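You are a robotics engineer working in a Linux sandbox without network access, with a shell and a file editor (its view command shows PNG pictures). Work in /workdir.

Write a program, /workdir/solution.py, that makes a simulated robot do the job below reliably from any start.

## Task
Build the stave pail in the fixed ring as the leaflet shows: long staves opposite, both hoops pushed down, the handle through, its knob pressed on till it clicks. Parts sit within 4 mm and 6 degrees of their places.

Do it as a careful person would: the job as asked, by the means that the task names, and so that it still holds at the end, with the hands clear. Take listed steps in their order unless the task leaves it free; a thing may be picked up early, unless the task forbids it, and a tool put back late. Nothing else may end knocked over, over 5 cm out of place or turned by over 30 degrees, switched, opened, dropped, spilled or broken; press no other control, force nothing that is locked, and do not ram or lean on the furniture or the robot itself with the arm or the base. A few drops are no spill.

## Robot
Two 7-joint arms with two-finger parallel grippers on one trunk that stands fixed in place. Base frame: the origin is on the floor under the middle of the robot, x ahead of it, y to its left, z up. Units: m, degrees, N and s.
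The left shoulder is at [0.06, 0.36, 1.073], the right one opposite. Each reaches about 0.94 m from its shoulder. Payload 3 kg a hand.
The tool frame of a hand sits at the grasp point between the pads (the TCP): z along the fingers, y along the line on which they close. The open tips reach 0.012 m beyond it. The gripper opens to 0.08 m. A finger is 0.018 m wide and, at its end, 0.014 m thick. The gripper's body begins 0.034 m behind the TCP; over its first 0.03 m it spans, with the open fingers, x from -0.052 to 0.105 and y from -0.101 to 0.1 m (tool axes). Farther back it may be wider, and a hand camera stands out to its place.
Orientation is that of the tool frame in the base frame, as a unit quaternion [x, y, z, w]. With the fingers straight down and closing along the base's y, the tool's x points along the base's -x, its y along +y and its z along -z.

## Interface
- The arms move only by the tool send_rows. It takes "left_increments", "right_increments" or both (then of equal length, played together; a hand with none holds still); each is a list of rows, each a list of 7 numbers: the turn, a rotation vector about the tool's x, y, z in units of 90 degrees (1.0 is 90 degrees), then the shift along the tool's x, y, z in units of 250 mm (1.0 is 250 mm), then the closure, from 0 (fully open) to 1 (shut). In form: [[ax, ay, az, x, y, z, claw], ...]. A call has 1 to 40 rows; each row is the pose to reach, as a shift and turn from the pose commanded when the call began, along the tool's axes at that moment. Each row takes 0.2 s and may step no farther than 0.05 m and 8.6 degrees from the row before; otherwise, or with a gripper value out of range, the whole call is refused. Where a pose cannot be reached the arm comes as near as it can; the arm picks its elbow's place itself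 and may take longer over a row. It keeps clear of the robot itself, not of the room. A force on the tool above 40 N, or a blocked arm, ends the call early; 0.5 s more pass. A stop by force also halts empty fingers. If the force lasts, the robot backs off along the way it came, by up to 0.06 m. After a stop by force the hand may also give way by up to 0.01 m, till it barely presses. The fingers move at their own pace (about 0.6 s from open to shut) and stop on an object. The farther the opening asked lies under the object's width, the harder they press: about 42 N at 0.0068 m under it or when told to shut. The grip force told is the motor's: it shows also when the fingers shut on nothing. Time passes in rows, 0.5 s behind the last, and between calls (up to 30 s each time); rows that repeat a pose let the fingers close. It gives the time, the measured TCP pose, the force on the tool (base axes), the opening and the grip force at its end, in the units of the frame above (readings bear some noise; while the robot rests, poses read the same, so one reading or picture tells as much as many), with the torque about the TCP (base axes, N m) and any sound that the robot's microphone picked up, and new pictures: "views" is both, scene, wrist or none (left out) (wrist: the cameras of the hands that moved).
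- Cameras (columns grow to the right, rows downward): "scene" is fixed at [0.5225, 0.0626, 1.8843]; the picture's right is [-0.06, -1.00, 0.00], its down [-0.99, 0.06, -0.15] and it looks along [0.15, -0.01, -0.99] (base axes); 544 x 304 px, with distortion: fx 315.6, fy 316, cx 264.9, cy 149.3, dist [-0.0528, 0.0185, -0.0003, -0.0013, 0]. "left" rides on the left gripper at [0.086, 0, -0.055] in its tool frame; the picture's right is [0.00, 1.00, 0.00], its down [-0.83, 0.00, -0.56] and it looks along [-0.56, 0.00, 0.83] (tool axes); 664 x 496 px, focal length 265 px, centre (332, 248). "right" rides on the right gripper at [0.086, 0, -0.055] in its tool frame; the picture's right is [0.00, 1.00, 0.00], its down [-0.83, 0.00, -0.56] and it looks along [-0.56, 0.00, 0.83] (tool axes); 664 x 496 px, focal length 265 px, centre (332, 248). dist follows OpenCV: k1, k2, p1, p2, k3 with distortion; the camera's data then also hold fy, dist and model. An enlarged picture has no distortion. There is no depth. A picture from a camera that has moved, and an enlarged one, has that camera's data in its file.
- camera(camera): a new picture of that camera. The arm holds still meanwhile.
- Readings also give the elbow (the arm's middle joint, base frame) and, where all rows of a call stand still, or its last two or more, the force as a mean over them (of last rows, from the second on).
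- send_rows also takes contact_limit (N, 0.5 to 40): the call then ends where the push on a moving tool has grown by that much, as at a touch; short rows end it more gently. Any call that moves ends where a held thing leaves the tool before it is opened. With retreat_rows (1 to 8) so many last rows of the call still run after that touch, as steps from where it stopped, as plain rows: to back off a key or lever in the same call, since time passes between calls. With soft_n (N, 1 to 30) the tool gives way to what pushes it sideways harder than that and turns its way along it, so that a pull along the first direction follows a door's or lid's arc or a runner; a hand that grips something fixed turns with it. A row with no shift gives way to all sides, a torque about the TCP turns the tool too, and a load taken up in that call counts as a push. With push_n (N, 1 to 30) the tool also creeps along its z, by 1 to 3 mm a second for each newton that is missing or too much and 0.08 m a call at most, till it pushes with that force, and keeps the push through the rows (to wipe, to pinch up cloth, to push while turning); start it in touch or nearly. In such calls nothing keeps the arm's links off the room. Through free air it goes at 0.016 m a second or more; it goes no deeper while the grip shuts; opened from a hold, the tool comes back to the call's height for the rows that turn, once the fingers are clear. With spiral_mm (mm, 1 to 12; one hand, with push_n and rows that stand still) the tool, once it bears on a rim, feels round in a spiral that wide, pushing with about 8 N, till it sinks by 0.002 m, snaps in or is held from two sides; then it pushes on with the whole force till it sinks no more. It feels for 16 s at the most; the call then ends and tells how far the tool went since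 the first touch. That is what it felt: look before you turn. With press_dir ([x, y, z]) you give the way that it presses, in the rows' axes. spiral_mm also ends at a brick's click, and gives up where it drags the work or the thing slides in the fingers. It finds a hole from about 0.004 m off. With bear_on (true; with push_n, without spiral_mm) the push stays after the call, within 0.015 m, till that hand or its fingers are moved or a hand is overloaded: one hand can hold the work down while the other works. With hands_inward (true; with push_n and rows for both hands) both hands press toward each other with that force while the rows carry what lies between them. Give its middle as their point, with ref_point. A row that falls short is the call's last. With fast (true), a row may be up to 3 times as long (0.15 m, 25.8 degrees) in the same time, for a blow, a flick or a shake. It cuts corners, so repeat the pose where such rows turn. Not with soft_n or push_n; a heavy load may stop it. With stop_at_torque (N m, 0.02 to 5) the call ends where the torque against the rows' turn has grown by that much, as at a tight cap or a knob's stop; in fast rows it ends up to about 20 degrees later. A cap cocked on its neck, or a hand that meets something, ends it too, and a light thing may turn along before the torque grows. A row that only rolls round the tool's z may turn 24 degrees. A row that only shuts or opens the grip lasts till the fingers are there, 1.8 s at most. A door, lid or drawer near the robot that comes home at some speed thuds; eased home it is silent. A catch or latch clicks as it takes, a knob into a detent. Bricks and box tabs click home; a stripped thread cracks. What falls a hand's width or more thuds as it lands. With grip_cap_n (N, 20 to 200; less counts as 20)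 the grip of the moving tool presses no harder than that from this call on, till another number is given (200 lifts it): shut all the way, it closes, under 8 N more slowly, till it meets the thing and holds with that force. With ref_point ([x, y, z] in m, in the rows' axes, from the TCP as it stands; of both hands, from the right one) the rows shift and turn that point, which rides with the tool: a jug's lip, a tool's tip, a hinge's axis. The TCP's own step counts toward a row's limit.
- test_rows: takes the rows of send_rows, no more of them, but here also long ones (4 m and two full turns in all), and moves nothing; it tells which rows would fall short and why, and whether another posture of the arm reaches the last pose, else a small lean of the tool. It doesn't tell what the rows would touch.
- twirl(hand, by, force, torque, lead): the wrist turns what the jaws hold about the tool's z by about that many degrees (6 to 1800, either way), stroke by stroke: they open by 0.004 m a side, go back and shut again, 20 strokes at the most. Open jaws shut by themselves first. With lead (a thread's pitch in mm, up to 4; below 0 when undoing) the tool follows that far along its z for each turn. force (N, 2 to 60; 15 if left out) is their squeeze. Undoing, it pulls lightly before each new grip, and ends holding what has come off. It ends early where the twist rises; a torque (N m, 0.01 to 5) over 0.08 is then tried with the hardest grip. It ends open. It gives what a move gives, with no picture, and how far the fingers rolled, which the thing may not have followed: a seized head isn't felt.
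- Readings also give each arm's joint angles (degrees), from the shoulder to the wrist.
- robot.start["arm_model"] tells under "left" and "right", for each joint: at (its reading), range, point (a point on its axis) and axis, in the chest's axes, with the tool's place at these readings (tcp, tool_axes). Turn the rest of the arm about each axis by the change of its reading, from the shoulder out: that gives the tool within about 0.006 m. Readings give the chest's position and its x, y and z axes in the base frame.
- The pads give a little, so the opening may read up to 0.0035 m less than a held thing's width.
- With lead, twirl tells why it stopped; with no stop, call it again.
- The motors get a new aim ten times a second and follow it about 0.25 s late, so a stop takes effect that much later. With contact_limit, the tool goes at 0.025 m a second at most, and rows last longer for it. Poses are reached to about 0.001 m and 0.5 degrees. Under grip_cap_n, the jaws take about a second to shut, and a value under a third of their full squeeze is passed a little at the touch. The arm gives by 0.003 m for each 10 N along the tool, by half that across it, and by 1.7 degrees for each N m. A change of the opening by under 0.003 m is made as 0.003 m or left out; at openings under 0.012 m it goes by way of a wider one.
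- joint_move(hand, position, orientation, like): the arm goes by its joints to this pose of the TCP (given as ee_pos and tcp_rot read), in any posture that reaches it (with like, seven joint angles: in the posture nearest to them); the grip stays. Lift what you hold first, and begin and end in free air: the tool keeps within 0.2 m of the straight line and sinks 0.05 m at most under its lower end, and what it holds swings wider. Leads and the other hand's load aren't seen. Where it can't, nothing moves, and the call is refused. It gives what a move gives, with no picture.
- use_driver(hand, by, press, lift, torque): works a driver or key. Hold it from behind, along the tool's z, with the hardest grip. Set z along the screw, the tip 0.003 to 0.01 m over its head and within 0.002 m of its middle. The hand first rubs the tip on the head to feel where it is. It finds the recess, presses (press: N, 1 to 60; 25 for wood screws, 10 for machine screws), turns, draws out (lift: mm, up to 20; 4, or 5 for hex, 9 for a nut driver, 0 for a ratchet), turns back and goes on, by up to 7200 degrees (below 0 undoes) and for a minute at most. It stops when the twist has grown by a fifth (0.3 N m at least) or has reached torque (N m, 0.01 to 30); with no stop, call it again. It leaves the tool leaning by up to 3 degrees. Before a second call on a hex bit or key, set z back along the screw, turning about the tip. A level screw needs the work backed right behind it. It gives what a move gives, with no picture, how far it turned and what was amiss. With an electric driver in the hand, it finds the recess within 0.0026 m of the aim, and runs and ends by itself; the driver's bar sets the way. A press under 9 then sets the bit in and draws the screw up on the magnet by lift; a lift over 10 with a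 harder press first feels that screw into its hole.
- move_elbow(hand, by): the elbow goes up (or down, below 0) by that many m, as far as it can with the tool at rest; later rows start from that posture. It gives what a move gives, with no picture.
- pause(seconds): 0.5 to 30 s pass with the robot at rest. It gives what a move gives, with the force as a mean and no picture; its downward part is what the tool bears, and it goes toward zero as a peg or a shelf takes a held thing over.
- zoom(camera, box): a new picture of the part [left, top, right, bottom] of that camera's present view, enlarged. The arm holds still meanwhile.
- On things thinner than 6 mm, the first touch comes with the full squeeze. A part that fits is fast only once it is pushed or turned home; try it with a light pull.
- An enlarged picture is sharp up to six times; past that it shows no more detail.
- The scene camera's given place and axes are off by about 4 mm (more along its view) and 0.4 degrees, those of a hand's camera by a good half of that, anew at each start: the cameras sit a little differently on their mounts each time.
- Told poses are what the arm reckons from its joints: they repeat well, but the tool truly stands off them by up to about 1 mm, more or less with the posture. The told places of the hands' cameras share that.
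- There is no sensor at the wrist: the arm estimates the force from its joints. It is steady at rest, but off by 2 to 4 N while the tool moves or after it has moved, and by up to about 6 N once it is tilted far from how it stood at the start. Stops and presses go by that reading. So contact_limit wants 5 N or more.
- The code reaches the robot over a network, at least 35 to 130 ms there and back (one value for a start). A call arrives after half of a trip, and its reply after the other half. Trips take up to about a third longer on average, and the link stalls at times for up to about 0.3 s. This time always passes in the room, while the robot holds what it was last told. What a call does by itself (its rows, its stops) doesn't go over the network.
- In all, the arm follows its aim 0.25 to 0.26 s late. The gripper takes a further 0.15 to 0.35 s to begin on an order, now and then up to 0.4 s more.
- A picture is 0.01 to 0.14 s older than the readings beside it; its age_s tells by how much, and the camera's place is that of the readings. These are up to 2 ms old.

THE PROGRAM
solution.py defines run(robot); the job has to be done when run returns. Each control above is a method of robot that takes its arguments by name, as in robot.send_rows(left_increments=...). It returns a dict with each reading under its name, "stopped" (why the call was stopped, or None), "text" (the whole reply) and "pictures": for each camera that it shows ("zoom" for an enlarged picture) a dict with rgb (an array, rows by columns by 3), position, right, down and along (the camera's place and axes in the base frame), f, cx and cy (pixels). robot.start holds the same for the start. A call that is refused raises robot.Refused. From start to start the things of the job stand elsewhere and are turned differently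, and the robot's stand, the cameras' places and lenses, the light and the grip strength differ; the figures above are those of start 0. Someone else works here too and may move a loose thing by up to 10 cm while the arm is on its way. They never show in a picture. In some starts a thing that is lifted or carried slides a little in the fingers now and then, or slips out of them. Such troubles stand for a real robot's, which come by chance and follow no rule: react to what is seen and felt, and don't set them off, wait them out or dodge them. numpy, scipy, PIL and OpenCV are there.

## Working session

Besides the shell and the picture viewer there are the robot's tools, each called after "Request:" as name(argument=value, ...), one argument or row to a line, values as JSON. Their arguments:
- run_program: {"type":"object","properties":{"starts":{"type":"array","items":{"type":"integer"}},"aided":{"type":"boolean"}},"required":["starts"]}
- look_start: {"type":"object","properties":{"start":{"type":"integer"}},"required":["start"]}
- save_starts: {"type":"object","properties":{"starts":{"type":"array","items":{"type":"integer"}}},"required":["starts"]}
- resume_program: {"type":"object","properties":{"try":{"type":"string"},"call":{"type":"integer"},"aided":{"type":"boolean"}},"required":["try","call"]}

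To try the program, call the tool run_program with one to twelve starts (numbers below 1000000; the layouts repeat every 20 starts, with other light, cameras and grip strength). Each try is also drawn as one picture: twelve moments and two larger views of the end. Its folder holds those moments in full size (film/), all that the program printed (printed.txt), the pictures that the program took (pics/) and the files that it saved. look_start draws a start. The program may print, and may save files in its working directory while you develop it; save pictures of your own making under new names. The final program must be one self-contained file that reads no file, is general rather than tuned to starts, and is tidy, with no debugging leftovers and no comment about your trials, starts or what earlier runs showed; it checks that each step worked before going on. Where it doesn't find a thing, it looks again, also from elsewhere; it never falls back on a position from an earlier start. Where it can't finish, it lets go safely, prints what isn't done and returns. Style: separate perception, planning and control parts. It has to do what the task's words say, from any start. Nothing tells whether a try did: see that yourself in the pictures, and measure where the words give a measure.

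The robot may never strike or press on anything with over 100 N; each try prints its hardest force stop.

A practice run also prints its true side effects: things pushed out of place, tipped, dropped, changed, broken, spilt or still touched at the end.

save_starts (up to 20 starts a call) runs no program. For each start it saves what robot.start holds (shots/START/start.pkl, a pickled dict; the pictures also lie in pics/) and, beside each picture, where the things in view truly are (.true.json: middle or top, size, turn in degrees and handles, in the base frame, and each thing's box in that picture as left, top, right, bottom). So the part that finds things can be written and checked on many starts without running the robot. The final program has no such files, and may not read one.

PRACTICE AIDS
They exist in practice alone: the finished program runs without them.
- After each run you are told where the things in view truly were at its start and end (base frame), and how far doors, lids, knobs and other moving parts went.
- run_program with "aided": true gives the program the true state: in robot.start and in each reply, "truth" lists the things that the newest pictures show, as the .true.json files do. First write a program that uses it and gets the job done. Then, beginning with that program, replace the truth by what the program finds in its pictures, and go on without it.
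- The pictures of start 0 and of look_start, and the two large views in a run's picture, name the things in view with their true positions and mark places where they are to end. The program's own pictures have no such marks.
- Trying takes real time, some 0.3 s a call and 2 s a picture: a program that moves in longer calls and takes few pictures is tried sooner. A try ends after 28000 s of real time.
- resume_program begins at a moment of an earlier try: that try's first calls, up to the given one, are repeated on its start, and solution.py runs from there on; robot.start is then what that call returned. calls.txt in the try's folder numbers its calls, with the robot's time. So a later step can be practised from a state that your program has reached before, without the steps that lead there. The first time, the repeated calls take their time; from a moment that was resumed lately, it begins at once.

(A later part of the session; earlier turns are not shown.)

```bash
cd /workdir; cat dev/src/00_head.py dev/src/10_geometry.py dev/src/20_shapes.py dev/src/30_views.py
```

```text
"""Builds the stave pail: ten staves, two hoops, the handle and its knob.

The file has five parts: geometry, the parts' shapes, perception, planning and control.
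The job at its end strings them together. Lengths are in metres, forces in newtons,
and a pose is a 4 x 4 matrix.
"""
import contextlib
import itertools
import math
from dataclasses import dataclass

import cv2
import numpy as np
from scipy.optimize import least_squares
from scipy.spatial import ConvexHull
from scipy.spatial.transform import Rotation


class Trouble(Exception):
    """A step did not work out; it may be tried again."""


class NoWay(Trouble):
    """The hand cannot get there."""


class Slipped(Trouble):
    """The held thing has left the fingers."""


# ======================================================================================
# Geometry
# ======================================================================================

X, Y, Z = np.eye(3)


def unit(vectors):
    vectors = np.asarray(vectors, float)
    return vectors / np.maximum(np.linalg.norm(vectors, axis=-1, keepdims=True), 1e-12)


def dot(first, second):
    return np.sum(first * second, axis=-1)


def rotation(vector):
    """The rotation matrix of a rotation vector in radians."""
    return cv2.Rodrigues(np.array(vector, float))[0]


def turn(axis, degrees):
    return rotation(unit(axis) * math.radians(degrees))


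def frame(z, y):
    """Axes with the given z, and with their y as near to the given one as can be."""
    z = unit(z)
    y = unit(y - z * dot(y, z))
    return np.column_stack([np.cross(y, z), y, z])


def pose(position=(0, 0, 0), axes=np.eye(3)):
    matrix = np.eye(4)
    matrix[:3, :3], matrix[:3, 3] = axes, position
    return matrix


def inverse(matrix):
    return pose(-matrix[:3, 3] @ matrix[:3, :3], matrix[:3, :3].T)


def outward(matrix, points):
    """Points given in a pose's own axes, as seen from outside."""
    return np.asarray(points) @ matrix[:3, :3].T + matrix[:3, 3]


def inward(matrix, points):
    """Outside points in a pose's own axes."""
    return (np.asarray(points) - matrix[:3, 3]) @ matrix[:3, :3]


def shifted(matrix, shift):
    return pose(matrix[:3, 3] + shift, matrix[:3, :3])


def backed(matrix, distance):
    """The pose drawn back along its own z."""
    return shifted(matrix, -distance * matrix[:3, 2])


def twisted(matrix, change, pivot=(0, 0, 0)):
    """The pose shifted by change[:3] and turned by change[3:] about a pivot, in its own axes."""
    axes = rotation(change[3:])
    return matrix @ pose(pivot - axes @ pivot + change[:3], axes)


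def apart(first, second):
    """The distance and the angle in degrees between two poses."""
    cosine = (np.trace(first[:3, :3].T @ second[:3, :3]) - 1) / 2
    return (np.linalg.norm(first[:3, 3] - second[:3, 3]),
            math.degrees(math.acos(np.clip(cosine, -1, 1))))


def angle(first, second):
    """The angle in degrees between two directions."""
    return np.degrees(np.arccos(np.clip(dot(unit(first), unit(second)), -1, 1)))


def azimuth(vector):
    return math.degrees(math.atan2(vector[1], vector[0]))


def wrapped(degrees, about=0.0, period=360.0):
    return (degrees - about + period / 2) % period - period / 2 + about


def line(start, goal, step, degrees=5.0):
    """Evenly spaced poses from just after start up to goal."""
    distance, swing = apart(start, goal)
    count = max(1, math.ceil(max(distance / step, swing / degrees)))
    vector = Rotation.from_matrix(start[:3, :3].T @ goal[:3, :3]).as_rotvec()
    return [pose(start[:3, 3] + share * (goal[:3, 3] - start[:3, 3]),
                 start[:3, :3] @ rotation(share * vector))
            for share in np.arange(1, count + 1) / count]


def grid(*axes):
    """All combinations of the given values, one to a row."""
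    return np.stack(np.meshgrid(*axes, indexing="ij"), -1).reshape(-1, len(axes)).astype(float)


def span(reach, step):
    """Values from -reach to reach."""
    count = math.ceil(reach / step - 1e-9)
    return np.arange(-count, count + 1) * step


def padded(points, margin):
    """The corners of a cube round each of the points."""
    return (np.reshape(points, (-1, 1, 3)) + grid(*[(-margin, margin)] * 3)).reshape(-1, 3)


def chained(start, goals, step):
    """Evenly spaced poses through one goal after another."""
    return [between for first, second in zip([start, *goals], goals) for between in line(first, second, step)]


# ======================================================================================
# Shapes of the parts and of the hand
# ======================================================================================

class Shape:
    """A solid made of convex pieces, each given by its corners.

    Its edges are sampled as `points` with their `tangents` and the `normals` of the two faces
    that meet there. Samples of one edge err together, so the longer it is, the less are their
    `votes`. `cloud` holds points all over the solid's edges, for measuring gaps.
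    """

    def __init__(self, pieces, spacing=0.004):
        hulls = [ConvexHull(corners) for corners in pieces]
        faces = [np.unique(hull.equations.round(7), axis=0) for hull in hulls]
        self.planes = np.tile([0.0, 0.0, 0.0, -1.0], (len(faces), max(map(len, faces)), 1))
        for index, planes in enumerate(faces):
            self.planes[index, :len(planes)] = planes
        owners, points, tangents, normals, votes = map(np.array, zip(*(
            (index, *sample) for index, hull in enumerate(hulls)
            for sample in self._edge_samples(hull, spacing))))
        depths = self._piece_distances(points)
        depths[np.arange(len(points)), owners] = 1.0
        bare = depths.min(axis=1) > 1e-4
        self.points, self.tangents, self.normals = points[bare], tangents[bare], normals[bare]
        self.votes = votes[bare]
        self.sharp = dot(self.normals[:, 0], self.normals[:, 1]) < math.cos(math.radians(30))
        cloud = np.concatenate([*pieces, points])
        self.cloud = cloud[np.unique(np.round(cloud / 0.004), axis=0, return_index=True)[1]]
        self.middle = (cloud.min(axis=0) + cloud.max(axis=0)) / 2
        self.radius = np.linalg.norm(cloud - self.middle, axis=1).max()

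    @staticmethod
    def _edge_samples(hull, spacing):
        for facet, neighbours in enumerate(hull.neighbors):
            for corner, other in enumerate(neighbours):
                normals = hull.equations[[facet, other], :3]
                if other < facet or normals[0] @ normals[1] > 0.9995:
                    continue
                start, end = hull.points[np.delete(hull.simplices[facet], corner)]
                count = max(1, round(np.linalg.norm(end - start) / spacing))
                for share in (np.arange(count) + 0.5) / count:
                    yield start + share * (end - start), unit(end - start), normals, 5 / (4 + count)

    def add_outline(self, points, normal):
        """Adds a closed line that shows on a face, such as the rim of a hole."""
        self.points = np.r_[self.points, points]
        self.tangents = np.r_[self.tangents, unit(np.roll(points, -1, axis=0) - np.roll(points, 1, axis=0))]
        self.normals = np.r_[self.normals, np.tile(normal, (len(points), 2, 1))]
        self.votes = np.r_[self.votes, np.full(len(points), 0.7)]
        self.sharp = np.r_[self.sharp, np.full(len(points), True)]

    def _plane_distances(self, points):
        flat = self.planes.reshape(-1, 4)
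        return (points @ flat[:, :3].T + flat[:, 3]).reshape(len(points), *self.planes.shape[:2])

    def _piece_distances(self, points):
        return self._plane_distances(points).max(axis=2)

    def distance(self, points):
        """How far each point lies outside the solid at least; negative inside."""
        return self._piece_distances(points).min(axis=1)

    def hides(self, eye, points, growth=-2e-4):
        """Which points the solid, grown by so much, hides from the eye."""
        here = self._plane_distances(points) - growth
        there = self._plane_distances(eye[None]) - growth
        crossing = here / np.where(here == there, 1e-12, here - there)
        enters = np.where(here > 0, np.where(there > 0, 2.0, crossing), 0.0).max(axis=2)
        leaves = np.where((here <= 0) & (there > 0), crossing, 1.0).min(axis=2)
        return (enters < leaves).any(axis=1)


@dataclass(eq=False)
class Body:
    """A shape at a pose."""
    shape: Shape
    pose: np.ndarray

    @property
    def middle(self):
        return outward(self.pose, self.shape.middle)

    @property
    def cloud(self):
        return outward(self.pose, self.shape.cloud)

    def distance(self, points):
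        return self.shape.distance(inward(self.pose, points))


def all_but(bodies, *left_out):
    return [body for body in bodies if body not in left_out]


def revolved(profile, degrees):
    """The points of a (radius, height) profile, turned to each of the angles about z."""
    return np.array([[radius * math.cos(a), radius * math.sin(a), height]
                     for a in np.radians(degrees) for radius, height in profile])


def lathed(*profiles, sides=24):
    return Shape([revolved(profile, np.arange(sides) * 360 / sides) for profile in profiles], 0.003)


def annulus(profile, sides=60):
    return Shape([revolved(profile, np.array([k, k + 1]) * 360 / sides) for k in range(sides)], 0.01)


# The pail's frame has its origin on the axis, under the bottom. A stave's own frame is that of
# the pail when the stave stands at azimuth 0, so its x points outward.
STAVE_COUNT = 10
STAVE_SPAN = 360 / STAVE_COUNT
TAPER = math.tan(math.radians(3))
STAVE_UP, STAVE_OUT = unit([-TAPER, 0, 1]), unit([1, 0, TAPER])
SHORT_HEIGHT, LONG_HEIGHT = 0.125, 0.19
HOLE_HEIGHT, HOLE_RADIUS = 0.165, 0.007
LEDGES = (0.028, 0.092)
BOTTOM_THICKNESS, BOTTOM_APOTHEM = 0.012, 0.075
RING_FOOT, RING_TOP, RING_RADIUS = -0.015, 0.016, 0.103
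FOOT = np.array([0.079, 0.0, 0.008])
RACK_FLOOR, RACK_HEIGHT = 0.008, 0.031


def inner_radius(height):
    return 0.06965 - TAPER * height


def outer_radius(height, ledges=len(LEDGES)):
    """The radius of a stave's outer face, above so many of its ledges."""
    return 0.08425 - TAPER * height - 0.00215 * ledges


def mid_wall(height):
    return (inner_radius(height) + outer_radius(height)) / 2


def stave_shape(crown):
    """A stave whose top is given as (height, share of the full width) levels."""
    def section(height, ledges, share=1.0, inner=None):
        inner = inner or inner_radius(height)
        half = (STAVE_SPAN / 2 - 0.2) * share
        side = inner * math.tan(math.radians(half))
        return np.vstack([[[inner, -side, height], [inner, side, height]],
                          revolved([(outer_radius(height, ledges), height)],
                                   np.linspace(-half, half, 5))])

    tongue = [section(h, 0, 0.97, BOTTOM_APOTHEM + 0.0005) for h in (0, BOTTOM_THICKNESS)]
    lower = [section(h, 0) for h in (BOTTOM_THICKNESS, LEDGES[0])]
    middle = [section(h, 1) for h in LEDGES]
    upper = [section(LEDGES[1], 2)] + [section(h, 2, share) for h, share in crown]
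    return Shape([np.vstack(piece) for piece in (tongue, lower, middle, upper)], 0.003)


def holed(stave):
    """The stave with the rims of the handle's hole on both its faces."""
    turns = np.radians(np.arange(0, 360, 18))
    ys, zs = HOLE_RADIUS * np.cos(turns), HOLE_HEIGHT + HOLE_RADIUS * np.sin(turns)
    stave.add_outline(np.column_stack([inner_radius(zs), ys, zs]), -STAVE_OUT)
    stave.add_outline(np.column_stack([np.sqrt(outer_radius(zs) ** 2 - ys ** 2), ys, zs]), STAVE_OUT)
    return stave


def hoop_shape(radius, height, ledge, wall=0.0022):
    """A hoop of this radius at the middle of its wall, with its origin at the lower rim."""
    shape = annulus(list(itertools.product((radius - wall / 2, radius + wall / 2), (0, height))))
    shape.wall_radius, shape.height, shape.ledge = radius, height, ledge
    return shape


def hoop_seat(shape, pail):
    return pail @ pose(shape.ledge * Z)


SHORT_STAVE = stave_shape([(SHORT_HEIGHT, 1.0)])
LONG_STAVE = holed(stave_shape([(0.171, 1.0), (0.182, 0.9), (0.188, 0.63), (LONG_HEIGHT, 0.3)]))
BROAD_HOOP = hoop_shape(0.0824, 0.018, LEDGES[0])
NARROW_HOOP = hoop_shape(0.0769, 0.012, LEDGES[1])
RING = annulus([(0.0848, RING_FOOT), (RING_RADIUS, RING_FOOT), (RING_RADIUS, RING_TOP),
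                (0.0867, RING_TOP), (0.0848, RING_TOP - 0.002)])
BOTTOM = Shape([revolved([(BOTTOM_APOTHEM / math.cos(math.radians(STAVE_SPAN / 2)), height)
                          for height in (0, BOTTOM_THICKNESS)],
                         np.arange(STAVE_COUNT) * STAVE_SPAN)])
RING_DISC = lathed([(RING_RADIUS, RING_FOOT), (RING_RADIUS, RING_TOP)])
RACK = Shape([grid((-0.123, 0.123), (-0.125, 0.125), (0, RACK_HEIGHT))])

# The handle's origin is at its tip, the knob's at the mouth of its hole; z is their axis.
ROD_RADIUS, ROD_LENGTH, HEAD_RADIUS = 0.006, 0.16, 0.011
KNOB_DEPTH, REST_HEIGHT = 0.012, 0.018
KNOB_PROFILE = np.array([(0.0085, 0), (HEAD_RADIUS, 0.003), (HEAD_RADIUS, 0.015), (0.007, 0.02)])
KNOB = lathed(KNOB_PROFILE)
HANDLE = lathed([(0.003, 0), (ROD_RADIUS, 0.003), (ROD_RADIUS, ROD_LENGTH)], KNOB_PROFILE + [0, ROD_LENGTH])
HANDLE.sharp[:] = False

# The hand in its tool frame, as (lowest corner, highest corner) boxes. A finger's boxes count y
# from its pad.
FULL_OPENING, FINGERTIP = 0.08, 0.012
WRIST_RADIUS, WRIST_BULGE = 0.06, 0.075
PALM_BOXES = np.array([
    [(-0.019, -0.102, -0.11), (0.019, 0.102, -0.034)],
    [(-0.026, -0.07, -0.11), (0.026, 0.07, -0.055)],
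    [(-0.032, -0.04, -0.11), (0.032, 0.04, -0.075)],
    [(-0.052, -0.019, -0.085), (-0.02, 0.019, -0.046)],
    [(0.072, -0.014, -0.086), (0.11, 0.014, -0.05)],
    [(0.02, -0.006, -0.1), (0.08, 0.006, -0.068)],
    [(-0.044, -0.044, -0.3), (0.044, 0.044, -0.1)]])
FINGER_BOXES = np.array([
    [(-0.009, 0, -0.008), (0.009, 0.014, FINGERTIP)],
    [(-0.0105, 0, -0.018), (0.0105, 0.02, -0.008)],
    [(-0.011, 0, -0.034), (0.011, 0.026, -0.018)]])


def finger_boxes(opening):
    boxes = FINGER_BOXES + Y * opening / 2
    return np.concatenate([boxes, np.sort(boxes * [1, -1, 1], axis=1)])


def hand_boxes(opening):
    return np.concatenate([PALM_BOXES, finger_boxes(opening)])


def hand_distance(tool, opening, points):
    """How far each point is from the hand; negative inside."""
    boxes = hand_boxes(opening)
    beyond = (np.abs(inward(tool, points)[:, None] - boxes.mean(axis=1))
              - (boxes[:, 1] - boxes[:, 0]) / 2)
    return (np.linalg.norm(np.maximum(beyond, 0), axis=2)
            + np.minimum(beyond.max(axis=2), 0)).min(axis=1)


def hand_cloud(opening, spacing=0.014):
    """Points on the hand's surface, in the tool frame."""
    clouds = []
    for low, high in hand_boxes(opening):
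        points = grid(*(np.linspace(a, b, math.ceil((b - a) / spacing) + 1)
                        for a, b in zip(low, high)))
        clouds.append(points[(np.isclose(points, low) | np.isclose(points, high)).any(axis=1)])
    cloud = np.concatenate(clouds)
    return cloud[hand_distance(np.eye(4), opening, cloud) > -1e-4]


def finger_shape(opening):
    return Shape([grid(*box.T) for box in finger_boxes(opening)], 1.0)


# ======================================================================================
# Perception: laying shapes over the edges in pictures
# ======================================================================================

def camera_pose(picture):
    """The camera's told pose: x to the picture's right, y downward, z along the view."""
    return pose(picture["position"], frame(picture["along"], np.array(picture["down"])))


def sampled(image, pixels):
    """The image's channels at (column, row) places of shape (n, m, 2); zero outside it."""
    pixels = np.asarray(pixels, np.float32)
    return np.concatenate([cv2.remap(image, part, None, cv2.INTER_LINEAR)
                           for part in np.array_split(pixels, len(pixels) // 30000 + 1)])


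class View:
    """A picture with its camera's pose, and the fingers in front of the lens if there are any."""

    def __init__(self, picture, camera, fingers=None):
        rgb = np.ascontiguousarray(picture["rgb"], np.uint8)
        self.focal = np.array([picture["f"], picture.get("fy", picture["f"])])
        self.centre = np.array([picture["cx"], picture["cy"]]) - 0.5
        if np.any(picture.get("dist", 0)):
            matrix = np.vstack([np.column_stack([np.diag(self.focal), self.centre]), Z])
            rgb = cv2.undistort(rgb, matrix, np.array(picture["dist"]))
        self.size = np.array(rgb.shape[1::-1])
        self.pose, self.fingers = camera, fingers
        self.lab = cv2.cvtColor(rgb.astype(np.float32) / 255, cv2.COLOR_RGB2Lab)
        smooth = cv2.GaussianBlur(self.lab, (0, 0), 1.0)
        self.slopes = [cv2.Sobel(smooth, -1, dx, 1 - dx, scale=1 / 8) for dx in (1, 0)]
        self._grains = {}

    def project(self, points):
        """The pixels of points, and the size of a pixel there."""
        local = inward(self.pose, points)
        depths = np.maximum(local[..., 2:], 0.01)
        return self.centre + self.focal * local[..., :2] / depths, depths[..., 0] / self.focal[0]

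    def shows(self, points, others=()):
        """Which points lie in the picture with nothing in front of them."""
        pixels = self.project(points)[0]
        seen = np.all((pixels > 3) & (pixels < self.size - 4), axis=1)
        blockers = [(body, -2e-4) for body in others]
        if self.fingers:
            seen &= (inward(self.pose, points) @ [0, 1, -0.8]) < 0
            blockers.append((self.fingers, 0.001))
        eye = self.pose[:3, 3]
        for body, growth in blockers:
            ahead = body.middle - eye
            near = seen & (np.linalg.norm(np.cross(unit(points - eye), ahead), axis=1)
                           < body.shape.radius + 0.004)
            if near.any():
                seen[near] = ~body.shape.hides(inward(body.pose, eye),
                                               inward(body.pose, points[near]), growth)
        return seen

    def edges_of(self, body, others=()):
        """The indices of the body's edge samples that should show here."""
        shape = body.shape
        rays = unit(inward(body.pose, self.pose[:3, 3]) - shape.points)
        facing = dot(shape.normals, rays[:, None]) > 0
        showing = (facing[:, 0] != facing[:, 1]) | (shape.sharp & facing.all(axis=1))
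        indices = np.flatnonzero(showing & (np.abs(dot(rays, shape.tangents)) < 0.97))
        return indices[self.shows(outward(body.pose, shape.points[indices]), [body, *others])]

    def normals_of(self, body, indices):
        """The pixels of edge samples, the directions across the edges, and the pixel size."""
        points = outward(body.pose, body.shape.points[indices])
        pixels, scales = self.project(points)
        ahead = self.project(points + 1e-4 * body.shape.tangents[indices] @ body.pose[:3, :3].T)[0]
        return pixels, unit(ahead - pixels)[:, ::-1] * [1, -1], scales

    def tint(self):
        """The colours with their brightness taken out."""
        return cv2.GaussianBlur(self.lab[..., 1:] / (self.lab[..., :1] + 16), (0, 0), 0.7)

    def foreground(self, table_tint):
        """From 0 where the picture has the table's colour to 1 where it has another."""
        along = self.tint() @ unit(table_tint).astype(np.float32) / np.linalg.norm(table_tint)
        return np.clip((0.65 - along) / 0.3, 0, 1).astype(np.float32)

    def grain(self, blur):
        """How clearly the edges run one way, as a vector at twice their angle."""
        level = round(math.log2(blur) * 2)
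        if level not in self._grains:
            across, down = self.slopes
            xx, yy, xy = dot(across, across), dot(down, down), dot(across, down)
            grain = np.dstack([xx - yy, 2 * xy]) / (xx + yy + 2.5 ** 2)[..., None]
            self._grains[level] = cv2.GaussianBlur(grain, (0, 0), 2 ** (level / 2))
        return self._grains[level]

    def match(self, body, others, reach):
        """For the body's showing edge samples, the picture's likeliest edge within reach."""
        indices = self.edges_of(body, others)
        if not len(indices):
            return Matches(self, *(np.zeros(s) for s in ((0, 3), (0, 2), (0, 2), 0, 0, 0)))
        pixels, normals, scales = self.normals_of(body, indices)
        reaches = np.maximum(reach / scales, 1.5)[:, None]
        offsets = span(reaches.max() + 1, 0.5)
        places = pixels[:, None] + offsets[:, None] * normals[:, None]
        across, down = (sampled(slope, places) for slope in self.slopes)
        nx, ny = normals.T[..., None, None]
        strengths = (np.linalg.norm(across * nx + down * ny, axis=2)
                     - 0.7 * np.linalg.norm(down * nx - across * ny, axis=2))
        before, middle, after = strengths[:, :-2], strengths[:, 1:-1], strengths[:, 2:]
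        offsets = offsets[1:-1]
        peaks = (middle >= before) & (middle > after) & (middle > 0.5) & (np.abs(offsets) <= reaches)
        merits = peaks * np.sqrt(np.maximum(middle, 0)) * np.exp(-(offsets / reaches) ** 2)
        best = np.arange(len(indices)), merits.argmax(axis=1)
        bend = np.minimum(before[best] - 2 * middle[best] + after[best], -1e-6)
        found = offsets[best[1]] + np.clip(0.25 * (before[best] - after[best]) / bend, -0.25, 0.25)
        weights = peaks[best] * middle[best] ** 2 / (middle[best] ** 2 + 1.5 ** 2)
        return Matches(self, body.shape.points[indices], pixels + found[:, None] * normals,
                       normals, scales, weights, body.shape.votes[indices])


@dataclass
class Matches:
    """Points of a shape, with the edges in a view that they should lie on."""
    view: View
    points: np.ndarray
    pixels: np.ndarray
    normals: np.ndarray
    scales: np.ndarray
    weights: np.ndarray
    votes: np.ndarray

    def misses(self, body_pose):
        """How far the points lie beside their edges, in metres, with the shape at that pose."""
        pixels = self.view.project(outward(body_pose, self.points))[0]
        return dot(pixels - self.pixels, self.normals) * self.scales


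def search(views, body, shifts, step, others=(), samples=90):
    """How well the edges in the views bear the body out, for each shift of it: -1 to 1."""
    total, count = np.zeros(len(shifts)), 0
    centred = Body(body.shape, shifted(body.pose, shifts.mean(axis=0)))
    for view in views:
        indices = view.edges_of(centred, others)
        indices = indices[::len(indices) // samples + 1]
        if len(indices) < 8:
            continue
        _, normals, scales = view.normals_of(centred, indices)
        doubled = np.column_stack([normals[:, 0] ** 2 - normals[:, 1] ** 2, 2 * normals.prod(axis=1)])
        grain = view.grain(max(0.4 * step / scales.mean(), 0.5))
        points = outward(body.pose, body.shape.points[indices])
        votes = body.shape.votes[indices] / body.shape.votes.mean()
        total += dot(sampled(grain, view.project(points + shifts[:, None])[0]), doubled) @ votes
        count += votes.sum()
    return total / max(count, 0.3 * samples)


def align(pairs_at, slack, others, reach):
    """The parameters that lay bodies best over their views.

    pairs_at(parameters) lists (view, body) pairs. The parameters are expected to be zero,
    give or take their slack.
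    """
    slack = np.asarray(slack, float)
    free = np.diag(slack)[:, slack > 0]
    state = np.zeros(free.shape[1])
    for width in np.maximum(reach * np.array([1, 1, 0.6, 0.4, 0.25, 0.15]), 0.0007):
        matches = [view.match(body, others, width) for view, body in pairs_at(free @ state)]
        weights = np.concatenate([m.weights * m.votes for m in matches])
        noise = np.maximum(np.concatenate([m.scales for m in matches]) * 0.6, 0.3 * width)

        def misses(trial):
            return np.concatenate([m.misses(body.pose) for m, (_, body)
                                   in zip(matches, pairs_at(free @ trial))]) / noise

        errors = misses(state)
        slopes = np.array([misses(state + 0.01 * d) - errors for d in np.eye(len(state))]) / 0.01
        step = np.zeros(len(state))
        for _ in range(4):
            trust = 0.6 * weights / (1 + (errors + step @ slopes) ** 2)
            step = -np.linalg.solve((slopes * trust) @ slopes.T + np.eye(len(state)),
                                    slopes @ (trust * errors) + state)
        state += step
    return free @ state


def fit(views, body, slack, others=(), pivot=None, reach=0.003):
    """The body where the views show it. The slack is in its own axes, in metres and degrees."""
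    pivot = body.shape.middle if pivot is None else pivot

    def moved(change):
        return Body(body.shape, twisted(body.pose, change, pivot))

    return moved(align(lambda change: [(view, moved(change)) for view in views],
                       np.r_[slack[:3], np.radians(slack[3:])], others, reach))


def support(views, body, others=()):
    """The share of the body's showing edges that the views bear out."""
    matches = [view.match(body, others, 0.0007) for view in views]
    return sum(m.weights @ m.votes for m in matches) / max(sum(m.votes.sum() for m in matches), 20)
```

```bash
cd /workdir; cat dev/src/31_finding.py dev/src/40_routes.py
```

```text
# ======================================================================================
# Perception: finding the parts
# ======================================================================================

WORK_AREA = np.array([(0.5, -0.5), (1.1, 0.7)])
TABLE_HEIGHTS = np.arange(0.64, 0.86, 0.015)
MAP_CELL = 0.002
LEAST_SUPPORT, GOOD_SUPPORT = 0.35, 0.75


def work_area_points(height):
    low, high = WORK_AREA
    xs, ys = (np.arange(a, b, MAP_CELL) for a, b in zip(low, high))
    return grid(xs, ys, [height]).reshape(len(xs), len(ys), 3)


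def measure_table_tint(view):
    """The colour that most of the work area has."""
    points = work_area_points(TABLE_HEIGHTS.mean())[::8, ::8].reshape(-1, 3)
    tints = sampled(view.tint(), view.project(points[view.shows(points)])[0][None])[0]
    neighbours = (np.linalg.norm(tints[:, None] - tints[::10], axis=2) < 0.08).sum(axis=0)
    return np.median(tints[np.linalg.norm(tints - tints[::10][neighbours.argmax()], axis=1) < 0.15], axis=0)


def footprints(view, table_tint, variants, count=3, known=()):
    """The places where one of the variants would cover the table as the view shows it covered.

    The variants are bodies with their middles over the origin. The best comes first, and what
    lies in or behind known bodies is left out.
    """
    foreground, maps, found = view.foreground(table_tint), {}, []
    for body in variants:
        height = round(body.middle[2], 3)
        if height not in maps:
            points = work_area_points(height)
            maps[height] = points, sampled(foreground - 0.3, view.project(points)[0])
        points, cover = maps[height]
        steps = span(body.shape.radius + 0.014, MAP_CELL)
        distances = body.distance(grid(steps, steps, [height])).reshape(len(steps), -1)
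        inside, around = distances < 0.0008, (distances > 0.004) & (distances < 0.012)
        scores = cv2.filter2D(cover, -1, (inside / inside.sum() - around / around.sum()).astype(np.float32),
                              borderType=cv2.BORDER_CONSTANT)
        peaks = (scores == cv2.dilate(scores, np.ones((11, 11)))) & (scores > 0.12)
        found += [(score, Body(body.shape, shifted(body.pose, point * [1, 1, 0])))
                  for score, point in zip(scores[peaks], points[peaks])]
    best = []
    for _, body in sorted(found, key=lambda item: -item[0]):
        if (all(np.linalg.norm((body.middle - other.middle)[:2]) > 0.03 for other in best)
                and all(body.distance(other.cloud).min() > -0.004 for other in known)
                and view.shows(body.middle[None], known)[0]):
            best.append(body)
            if len(best) == count:
                break
    return best


def centred(shape, axes, height, over=(0, 0)):
    """The shape, so turned, with its middle at that height over a place."""
    return Body(shape, pose(np.r_[over[:2], height] - axes @ shape.middle, axes))


def best_fit(views, variants, shifts, step, slack, others=(), pivot=None, tries=2):
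    """The best supported body among the shifted variants, fitted, and its support."""
    rough = []
    for body in variants:
        scores = search(views, body, shifts, step, others)
        rough.append((scores.max(), Body(body.shape, shifted(body.pose, shifts[scores.argmax()]))))
    fitted = [fit(views, body, slack, others, pivot, reach=1.2 * step)
              for _, body in sorted(rough, key=lambda item: -item[0])[:tries]]
    return max(((body, support(views, body, others)) for body in fitted), key=lambda item: item[1])


def level_shifts(reach, step):
    return grid(span(reach, step), span(reach, step), [0])


def upright_pail(matrix):
    """The pail's frame, turned by whole staves so that its x points most nearly ahead."""
    return pose(matrix[:3, 3], turn(Z, wrapped(azimuth(matrix[:3, 0]), period=STAVE_SPAN)))


def find_pail(view, table_tint):
    """The pail's frame from one wide view, or None."""
    discs = [centred(RING_DISC, np.eye(3), height - RING_FOOT) for height in TABLE_HEIGHTS]
    for disc in footprints(view, table_tint, discs):
        ray = unit(disc.middle - view.pose[:3, 3])
        shifts = (level_shifts(0.009, 0.003)[:, None] + span(0.04, 0.008)[:, None] * ray).reshape(-1, 3)
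        turned = [Body(BOTTOM, disc.pose @ pose(axes=turn(Z, yaw))) for yaw in np.arange(0, STAVE_SPAN, 4)]
        bottom, _ = best_fit([view], turned, shifts, 0.003, [0.01, 0.01, 0.02, 0, 0, 3], tries=4)
        ring = Body(RING, bottom.pose)
        if support([view], bottom, [ring]) > 0.5 and support([view], ring, [bottom]) > 0.35:
            return upright_pail(bottom.pose)
    return None


def calibrate(views, pail):
    """The pail's frame and the camera's correction, from views of the bottom from all round."""
    def pairs_at(change):
        correction, frame_now = twisted(np.eye(4), change[6:12]), twisted(pail, change[:6])
        return [(view, Body(BOTTOM, view.pose @ inverse(view.pose @ correction) @ shifted(frame_now, own)))
                for view, own in zip(views, change[12:].reshape(-1, 3))]

    slack = ([0.008] * 3 + [0, 0, 0.04] + [0.002, 0.002, 0.004] + [0.005] * 3 + [0.0004] * 3 * len(views))
    change = align(pairs_at, slack, [Body(RING, pail)], 0.008)
    if np.median([support([view], body, [Body(RING, body.pose)]) for view, body in pairs_at(change)]) < 0.6:
        raise Trouble("the views of the bottom do not agree")
    return twisted(pail, change[:6]), twisted(np.eye(4), change[6:12])


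def find_rack(view, table_tint, pail):
    """The rack from one wide view, or None."""
    height = pail[2, 3] + RING_FOOT + RACK_HEIGHT / 2
    boxes = [centred(RACK, turn(Z, yaw), height) for yaw in range(-45, 45, 5)]
    return next(iter(footprints(view, table_tint, boxes, 1, [Body(RING, pail), Body(BOTTOM, pail)])), None)


def paleness(views, stave, shifts):
    """How pale the views show a short stave's top, for each shift of it: 0 to 1."""
    top = outward(stave.pose, grid([mid_wall(SHORT_HEIGHT)], span(0.012, 0.006), [SHORT_HEIGHT]))
    return np.mean([sampled(view.lab[..., 0], view.project(top + shifts[:, None])[0]).min(axis=1)
                    for view in views], axis=0) / 100


def find_racked_staves(views, rack):
    """The ten staves, which all face one way, as views from above show them."""
    tiles = level_shifts(0.12, 0.06) + rack.pose[:3, 3] * [1, 1, 0]
    shifts = level_shifts(0.03, 0.002)
    places = (tiles[:, None] + shifts).reshape(-1, 3)

    def peaks(shape, yaw, count, others):
        stave = centred(shape, turn(Z, yaw), rack.pose[2, 3] + RACK_FLOOR + shape.middle[2])
        all_but_the_tops = Body(RACK, shifted(rack.pose, (2 * shape.middle[2] - 0.07) * Z))
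        scores = np.concatenate([search(views, stave, tile + shifts, 0.002, [all_but_the_tops, *others], 60)
                                 for tile in tiles])
        if shape is SHORT_STAVE:
            scores += paleness(views, stave, places)
        found, total = list(others), 0.0
        while len(found) < len(others) + count:
            for other in found:
                scores[np.linalg.norm((places - other.middle)[:, :2], axis=1) < 0.04] = -1
            found.append(Body(shape, shifted(stave.pose, places[scores.argmax()])))
            total += scores.max()
        return total, yaw, found

    _, yaw, shorts = max((peaks(SHORT_STAVE, azimuth(rack.pose[:3, 0]) + way, STAVE_COUNT - 2, [])
                          for way in (0, 90, 180, 270)), key=lambda option: option[0])
    staves = peaks(LONG_STAVE, yaw, 2, shorts)[2]
    for stave in staves:
        others = [rack, *all_but(staves, stave)]
        stave.pose = fit(views, stave, [0.003, 0.003, 0.0003, 0, 0, 2], others).pose
        if support(views, stave, others) < LEAST_SUPPORT:
            raise Trouble("the staves in the rack cannot all be made out")
    return staves


def leaning(place, lean, sway=0.0, shift=(0, 0, 0)):
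    """A stave's pose, leaning outward and swaying sideways about its foot by so many degrees."""
    return twisted(place, np.r_[shift, np.radians([sway, lean, 0])], FOOT)


def stance(stave, place):
    """The stave's lean and sway in degrees, and the shift of its foot, as against a place."""
    relative = inverse(place) @ stave.pose
    up = relative[:3, 2]
    return (math.degrees(math.atan2(up[0], up[2])), math.degrees(math.atan2(-up[1], up[2])),
            outward(relative, FOOT) - FOOT)


def slid_to(stave, seen):
    """The upright stave's pose, moved along its row in the rack to where it was seen."""
    return shifted(stave.pose, stance(seen, stave.pose)[2][1] * stave.pose[:3, 1])


def refind_racked(views, shape, place, others, reach):
    """A stave within reach of its place in the rack, where it may slide and lean; or None."""
    variants = [Body(shape, leaning(place, lean)) for lean in np.arange(-14, 12, 1.0)]
    shifts = span(reach, 0.002)[:, None] * place[:3, 1]
    stave, share = best_fit(views, variants, shifts, 0.002, [0.0007, 0.003, 0.0005, 0.3, 2, 2], others, FOOT)
    return stave if share > LEAST_SUPPORT else None


def refind_seated(views, stave, place, others):
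    """A stave at its place in the ring, even if it leans or stands high; or None."""
    variants = [Body(stave.shape, leaning(place, lean, sway))
                for lean in np.arange(-18, 18.1, 1.0) for sway in (-2, 0, 2)]
    shifts = grid([0], span(0.004, 0.002), [0, 0.004, 0.008, 0.012, 0.016]) @ place[:3, :3].T
    slack = [0.001, 0.002, 0.001, 0.7, 2, 1.5]
    expected = fit(views, stave, slack, others, FOOT)
    share = support(views, expected, others)
    if share < GOOD_SUPPORT:
        other, other_share = best_fit(views, variants, shifts, 0.002, slack, others, FOOT, 4)
        if other_share > share + 0.12:
            expected, share = other, other_share
    return expected if share > LEAST_SUPPORT else None


def refind_bottom(views, pail, others):
    """The pose of the bottom, which lies loose in the ring. Each view may be off by a shift of its own."""
    def bottom_at(change):
        return twisted(pail, np.r_[change[:2], 0, 0, 0, change[2]])

    def pairs_at(change):
        return [(view, Body(shape, shifted(matrix, own))) for view, own in zip(views, change[3:].reshape(-1, 3))
                for shape, matrix in ((RING, pail), (BOTTOM, bottom_at(change)))]

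    return bottom_at(align(pairs_at, [0.002, 0.002, 0.02] + [0.001] * 3 * len(views), others, 0.003))


def refind_held(views, tool, load, others):
    """The held body's pose in the tool frame, after it may have slid between the pads; or None."""
    def slid(change):
        return Body(load.shape, twisted(tool, change) @ load.pose)

    def refined(start):
        slack = np.r_[0.002, 0.0005, 0.003, np.radians([1, 2, 1.5])]
        end = start + align(lambda change: [(view, slid(start + change)) for view in views], slack, others, 0.003)
        return support(views, slid(end), others), end

    def likeliest(turns):
        shifts = grid(span(0.008, 0.002), span(0.002, 0.001), span(0.012, 0.002))
        rough = []
        for turned in np.radians(turns):
            scores = search(views, slid(np.r_[0, 0, 0, turned]), shifts @ tool[:3, :3].T, 0.002, others)
            rough.append((scores.max(), np.r_[shifts[scores.argmax()], turned]))
        return [start for _, start in sorted(rough, key=lambda item: -item[0])[:3]]

    slides = [(grid([0], span(12, 1.5), [0]), 0.04)]
    if load.shape is LONG_STAVE:
        slides.append((grid(span(6, 3), span(6, 3), span(6, 3)), 0.09))
    share, best = refined(np.zeros(6))
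    for turns, margin in slides:
        other_share, other = max(map(refined, likeliest(turns)), key=lambda item: item[0])
        if other_share > share + margin:
            share, best = other_share, other
    while (again := refined(best))[0] > share + 0.015:
        share, best = again
    return Body(load.shape, inverse(tool) @ slid(best).pose) if share > LEAST_SUPPORT else None


def resting_poses(shape, table_height):
    """The ways in which a loose part may rest on the table, each with its middle over the origin."""
    def on_its_side(step, heights):
        return [centred(shape, frame(way, np.cross(way, Z)), table_height + height)
                for way in (turn(Z, yaw) @ X for yaw in range(0, 360, step)) for height in heights]

    if shape is HANDLE:
        return on_its_side(5, (0.009, REST_HEIGHT))
    upright = [centred(shape, np.eye(3), table_height + shape.middle[2])]
    return upright + on_its_side(20, (HEAD_RADIUS,)) if shape is KNOB else upright


def refind_resting(views, variants, near, reach, others):
    """The variant that rests within reach of a place, fitted; or None."""
    rough = []
    for variant in variants:
        body = centred(variant.shape, variant.pose[:3, :3], variant.middle[2], near)
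        shifts = level_shifts(reach, 0.002)
        scores = search(views, body, shifts, 0.003, others)
        rough.append((scores.max(), Body(body.shape, shifted(body.pose, shifts[scores.argmax()]))))
    fitted = []
    for _, body in sorted(rough, key=lambda item: -item[0])[:5]:
        upward = np.abs(body.pose[2, :3])
        slack = np.r_[0.003 - 0.002 * upward, 1.0 + 5.0 * upward] * [1, 1, 1, 1, 1, 0]
        body = fit(views, body, slack, others, reach=0.004)
        fitted.append((support(views, body, others), body))
    share, body = max(fitted, key=lambda item: item[0])
    return body if share > LEAST_SUPPORT + 0.1 else None


def clutter(view, table_tint):
    """A function that tells how much of the table is covered at the given points, from 0 to 1."""
    foreground = view.foreground(table_tint)
    return lambda points: sampled(foreground, view.project(points)[0][None]).mean()


def refind_hoop(views, shape, pail, others):
    """A hoop round the pail, even if it has stuck on its way down; or None."""
    seat = hoop_seat(shape, pail)
    tilts = [np.eye(3)] + [turn(turn(Z, yaw) @ X, tilt) for tilt in (3, 6, 10) for yaw in range(0, 360, 30)]
    variants = [Body(shape, seat @ pose(axes=tilt)) for tilt in tilts]
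    shifts = grid([0], [0], np.arange(0, LONG_HEIGHT - shape.ledge, 0.002))
    slack = [0.0015, 0.0015, 0.002, 2, 2, 0]
    seated = fit(views, Body(shape, seat), slack, others)
    share = support(views, seated, others)
    hoop, other_share = best_fit(views, variants, shifts, 0.002, slack, others, tries=4)
    if other_share < share + 0.08:
        hoop, other_share = seated, share
    return hoop if other_share > LEAST_SUPPORT else None


def register(view, landmarks, others):
    """Shifts the view's camera so that it sees the landmarks where they are known to stand.

    Returns that shift.
    """
    def pairs_at(shift):
        return [(view, Body(body.shape, shifted(body.pose, shift))) for body in landmarks]

    shift = align(pairs_at, [0.001] * 3, others, 0.004)
    view.pose = shifted(view.pose, -shift)
    return shift


# ======================================================================================
# Planning: what an arm can reach, and its ways through free air
# ======================================================================================

DOWN = frame(-Z, Y)


def poses_of(coordinates):
    """Tool poses from rows of (x, y, z, tilt about x, tilt about y, yaw from DOWN)."""
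    coordinates = np.atleast_2d(coordinates)
    tilts = Rotation.from_rotvec(coordinates[:, 3:] * [1, 1, 0])
    yaws = Rotation.from_rotvec(coordinates[:, 3:] * [0, 0, 1])
    poses = np.tile(np.eye(4), (len(coordinates), 1, 1))
    poses[:, :3, :3] = (tilts * yaws).as_matrix() @ DOWN
    poses[:, :3, 3] = coordinates[:, :3]
    return poses


def effort(first, second):
    """The length of a way between coordinates, with turns counted in."""
    return np.linalg.norm((second - first) * [1, 1, 1, 0.25, 0.25, 0.2], axis=-1)


class Kinematics:
    """One arm's reach with its elbow up. Its twist is the hand's turn on the wrist, in degrees."""

    def __init__(self, model, chest):
        points = outward(chest, model["point"])
        axes = np.array(model["axis"]) @ chest[:3, :3].T
        self.first_tool = chest @ pose(model["tcp"], frame(*np.array(model["tool_axes"])[[2, 1]]))
        self.shoulder = points[0]
        self.upper_arm = np.linalg.norm(points[3] - points[0])
        self.forearm = np.linalg.norm(points[4] - points[3])
        self.crook = math.acos(abs(unit(points[4] - points[3]) @ unit(axes[4])))
        wrist = inward(self.first_tool, points[5])
        self.behind, self.aside = -wrist[2], math.hypot(*wrist[:2])
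        self.sense = -np.sign(axes[6] @ self.first_tool[:3, 2])
        self.twist_zero = azimuth(wrist) - self.sense * model["at"][6]
        self.twist_range = np.sort(self.twist_at(np.array(model["range"][6])))

    def twist_at(self, last_joint):
        return self.twist_zero + self.sense * last_joint

    def spare(self, tools):
        """How much farther the arm could stretch."""
        way = tools[..., :3, 3] - self.shoulder
        along = dot(way, tools[..., :3, 2])
        across = np.sqrt(np.maximum(dot(way, way) - along ** 2, 0))
        return self.upper_arm + self.forearm - np.hypot(along - self.behind, across - self.aside)

    def _posture(self, tools):
        """The way from the hand's stem to the wrist, and the forearm's direction."""
        z = tools[..., :3, 2]
        stem = tools[..., :3, 3] - self.behind * z - self.shoulder
        forearm = unit(stem)
        for _ in range(3):
            side = -unit(forearm - z * dot(forearm, z)[..., None])
            wrist = stem + self.aside * side
            length = np.linalg.norm(wrist, axis=-1)
            cosine = (self.forearm ** 2 + length ** 2 - self.upper_arm ** 2) / (2 * self.forearm * length)
            dip = (np.arccos(np.clip(cosine, -1, 1)) + self.crook)[..., None]
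            ahead = unit(wrist)
            forearm = ahead * np.cos(dip) - unit(Z - ahead * ahead[..., 2:]) * np.sin(dip)
        return side, forearm

    def wrist_angles(self, tools):
        """The twist, the bend between forearm and hand, and that bend's roll from downward."""
        side, forearm = self._posture(tools)
        z = tools[..., :3, 2]
        twist = np.degrees(np.arctan2(dot(side, tools[..., :3, 1]), dot(side, tools[..., :3, 0])))
        roll = angle(np.cross(forearm, z), np.cross(forearm, -Z))
        return wrapped(twist, self.twist_range.mean()), angle(forearm, z), roll

    def wrist_distance(self, tool, points):
        """How far each point is from the wrist, which bulges out on one side."""
        side, forearm = self._posture(tool)
        wrist = tool[:3, 3] - self.behind * tool[:3, 2] + self.aside * side
        bulge = wrist + WRIST_BULGE * unit(np.cross(tool[:3, 2], forearm))
        return np.linalg.norm(points[:, None] - [wrist, bulge], axis=2).min(axis=1) - WRIST_RADIUS

    def gaps(self, tools, opening, points):
        """How near the hand or its wrist comes to each point, on its way through the poses."""
        gaps = np.full(len(points), 1.0)
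        for tool in tools:
            near = (np.abs(inward(tool, points) - [0.03, 0, -0.14]) < [0.11, 0.13, 0.18]).all(axis=1)
            gaps[near] = np.minimum(gaps[near], hand_distance(tool, opening, points[near]))
            gaps = np.minimum(gaps, self.wrist_distance(tool, points))
        return gaps

    def twist_room(self, tools):
        """Degrees left to the end of the twist, with what a swing of the elbow adds."""
        twist = self.wrist_angles(tools)[0]
        swing = np.interp(self.spare(tools), [0.0, 0.03], [-4.0, 10.0])
        return np.minimum(twist - self.twist_range[0], self.twist_range[1] - twist) + swing

    def ease(self, tools):
        """Above zero where the arm is neither stretched, twisted to its end nor straight at the wrist."""
        _, bend, roll = self.wrist_angles(tools)
        return np.min([(self.spare(tools) - 0.002) / 0.002, self.twist_room(tools) / 3,
                       (bend - 20) / 20, (130 - roll) / 20], axis=0)

    def coordinates(self, tool, twist=None):
        """The inverse of poses_of, with the yaw counted the way that the wrist can go."""
        tilt = unit(np.cross(-Z, tool[:3, 2])) * math.radians(angle(-Z, tool[:3, 2]))
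        yaw = azimuth((rotation(-tilt) @ tool[:3, :3] @ DOWN.T)[:, 0])
        leaning = [np.r_[tool[:3, 3], share * tilt[:2], math.radians(yaw)] for share in np.linspace(0, 1, 8)]
        twists = self.wrist_angles(poses_of(leaning))[0]
        by_tilt = wrapped(np.diff(twists)).sum()
        upright = (twists[-1] if twist is None else twist) - by_tilt
        yaw = wrapped(yaw, upright + azimuth(tool[:3, 3] - self.shoulder))
        return np.r_[tool[:3, 3], tilt[:2], math.radians(yaw)]


class Relief:
    """The heights of all that stands above a floor, grown by a clearance."""

    CELL, CORNER, CELLS = 0.004, np.array([0.0, -1.0]), (400, 500)

    def __init__(self, floor, points, clearance=0.012):
        heights = np.full(self.CELLS, floor, np.float32)
        np.maximum.at(heights, self._cells(points), points[:, 2])
        size = 2 * round(clearance / self.CELL) + 1
        disc = cv2.getStructuringElement(cv2.MORPH_ELLIPSE, (size, size))
        self.heights = cv2.dilate(heights, disc) + 0.008

    def _cells(self, points):
        cells = np.rint((points[..., :2] - self.CORNER) / self.CELL).astype(int)
        cells = np.clip(cells, 0, np.array(self.CELLS) - 1)
        return cells[..., 0], cells[..., 1]

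    def clears(self, tools, cloud):
        """Whether a cloud that rides on the tool stays above everything, for each pose."""
        points = cloud @ np.swapaxes(tools[..., :3, :3], -1, -2) + tools[..., None, :3, 3]
        return (points[..., 2] > self.heights[self._cells(points)]).all(axis=-1)


class Router:
    """Finds ways and viewpoints for a hand with all that it carries."""

    def __init__(self, kinematics, relief, cloud):
        self.kinematics, self.relief, self.cloud = kinematics, relief, cloud
        self.random = np.random.default_rng(0)

    def admits(self, tools):
        return (self.kinematics.ease(tools) > 0) & self.relief.clears(tools, self.cloud)

    def _is_open(self, start, goal):
        count = max(2, math.ceil(effort(start, goal) / 0.012))
        tools = poses_of(np.linspace(start, goal, count + 1))
        ease, twists = self.kinematics.ease(tools), self.kinematics.wrist_angles(tools)[0]
        return (ease.min() >= min(0, ease[0], ease[-1]) and np.abs(np.diff(twists)).max() < 30
                and self.relief.clears(tools[1:-1], self.cloud).all())

    def _corners(self, start, goal):
        if self._is_open(start, goal):
            return []
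        lifted = grid([0], [0], np.arange(0.02, 0.25, 0.02), [0], [0], [0])
        for spread in (0.5, 1.0, 2.0):
            shares = np.repeat(self.random.choice([0, 0, 0.25, 0.5, 0.75, 1, 1], (900, 2)), 3, axis=1)
            noise = self.random.normal(size=(900, 6)) * [0.05, 0.05, 0.05, 0.15, 0.15, 0.3]
            vias = start + shares * (goal - start) + spread * (noise + [0, 0, 0.04, 0, 0, 0])
            vias = vias[self.admits(poses_of(vias))]
            vias = vias[np.argsort(effort(start, vias) + effort(vias, goal))][:200]
            vias = sorted([*vias, *(via for via in np.r_[start + lifted, goal + lifted]
                                    if self.admits(poses_of(via))[0])],
                          key=lambda via: effort(start, via) + effort(via, goal))
            firsts, lasts = [], []
            for via in vias:
                from_start, to_goal = self._is_open(start, via), self._is_open(via, goal)
                if from_start and to_goal:
                    return [via]
                firsts += [via] * int(from_start)
                lasts += [via] * int(to_goal)
            pairs = sorted(itertools.product(firsts[:25], lasts[:25]),
                           key=lambda p: effort(start, p[0]) + effort(*p) + effort(p[1], goal))
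            for pair in pairs[:250]:
                if self._is_open(*pair):
                    return list(pair)
        raise NoWay("there is no free way for the hand")

    def route(self, start, twist, goal):
        """The poses of a free way, spaced as rows."""
        ends = [self.kinematics.coordinates(start, twist), self.kinematics.coordinates(goal)]
        corners = [ends[0], *self._corners(*ends), ends[1]]
        poses = []
        for first, second in zip(corners, corners[1:]):
            way = second - first
            count = math.ceil(max(np.linalg.norm(way[:3]) / 0.04,
                                  (np.linalg.norm(way[3:5]) + abs(way[5])) / math.radians(8), 1))
            poses += list(poses_of(np.linspace(first, second, count + 1)[1:]))
        return poses

    def viewpoint(self, mount, target, direction, distance, twist, level=None):
        """The free tool pose that comes nearest to the wish.

        The camera is to stand at that distance and in that direction from the target, with the
        direction `level`, if one is given, running across its picture.
        """
        count = 6000
        directions = unit(unit(direction) + self.random.normal(size=(count, 3))
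                          * self.random.choice([0.03, 0.15, 0.4], (count, 1)))
        distances = distance * np.exp(self.random.choice([-0.15, 0, 0, 0.15, 0.3, 0.5], count))
        sides = unit(np.cross(directions, self.random.normal(size=(count, 3))))
        cameras = np.tile(np.eye(4), (count, 1, 1))
        cameras[:, :3, :3] = np.stack([np.cross(directions, sides), sides, -directions], axis=-1)
        cameras[:, :3, 3] = target + directions * distances[:, None]
        tools = cameras @ inverse(mount)
        twists, bends, rolls = self.kinematics.wrist_angles(tools)
        costs = ((angle(directions, direction) / 15) ** 2 + (np.log(distances / distance) / 0.25) ** 2
                 + ((twists - twist) / 50) ** 2)
        if level is not None:
            costs += (wrapped(angle(cameras[:, :3, 0], level), period=180) / 8) ** 2
        easy = ((self.kinematics.spare(tools) > 0.008) & (self.kinematics.twist_room(tools) > 20)
                & (bends > 35) & (bends < 140) & (rolls < 70))
        for tool in tools[easy][np.argsort(costs[easy])]:
            if self.relief.clears(shifted(tool, -0.01 * Z), self.cloud):
                return tool
        raise NoWay("the camera cannot get a look at it")
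```

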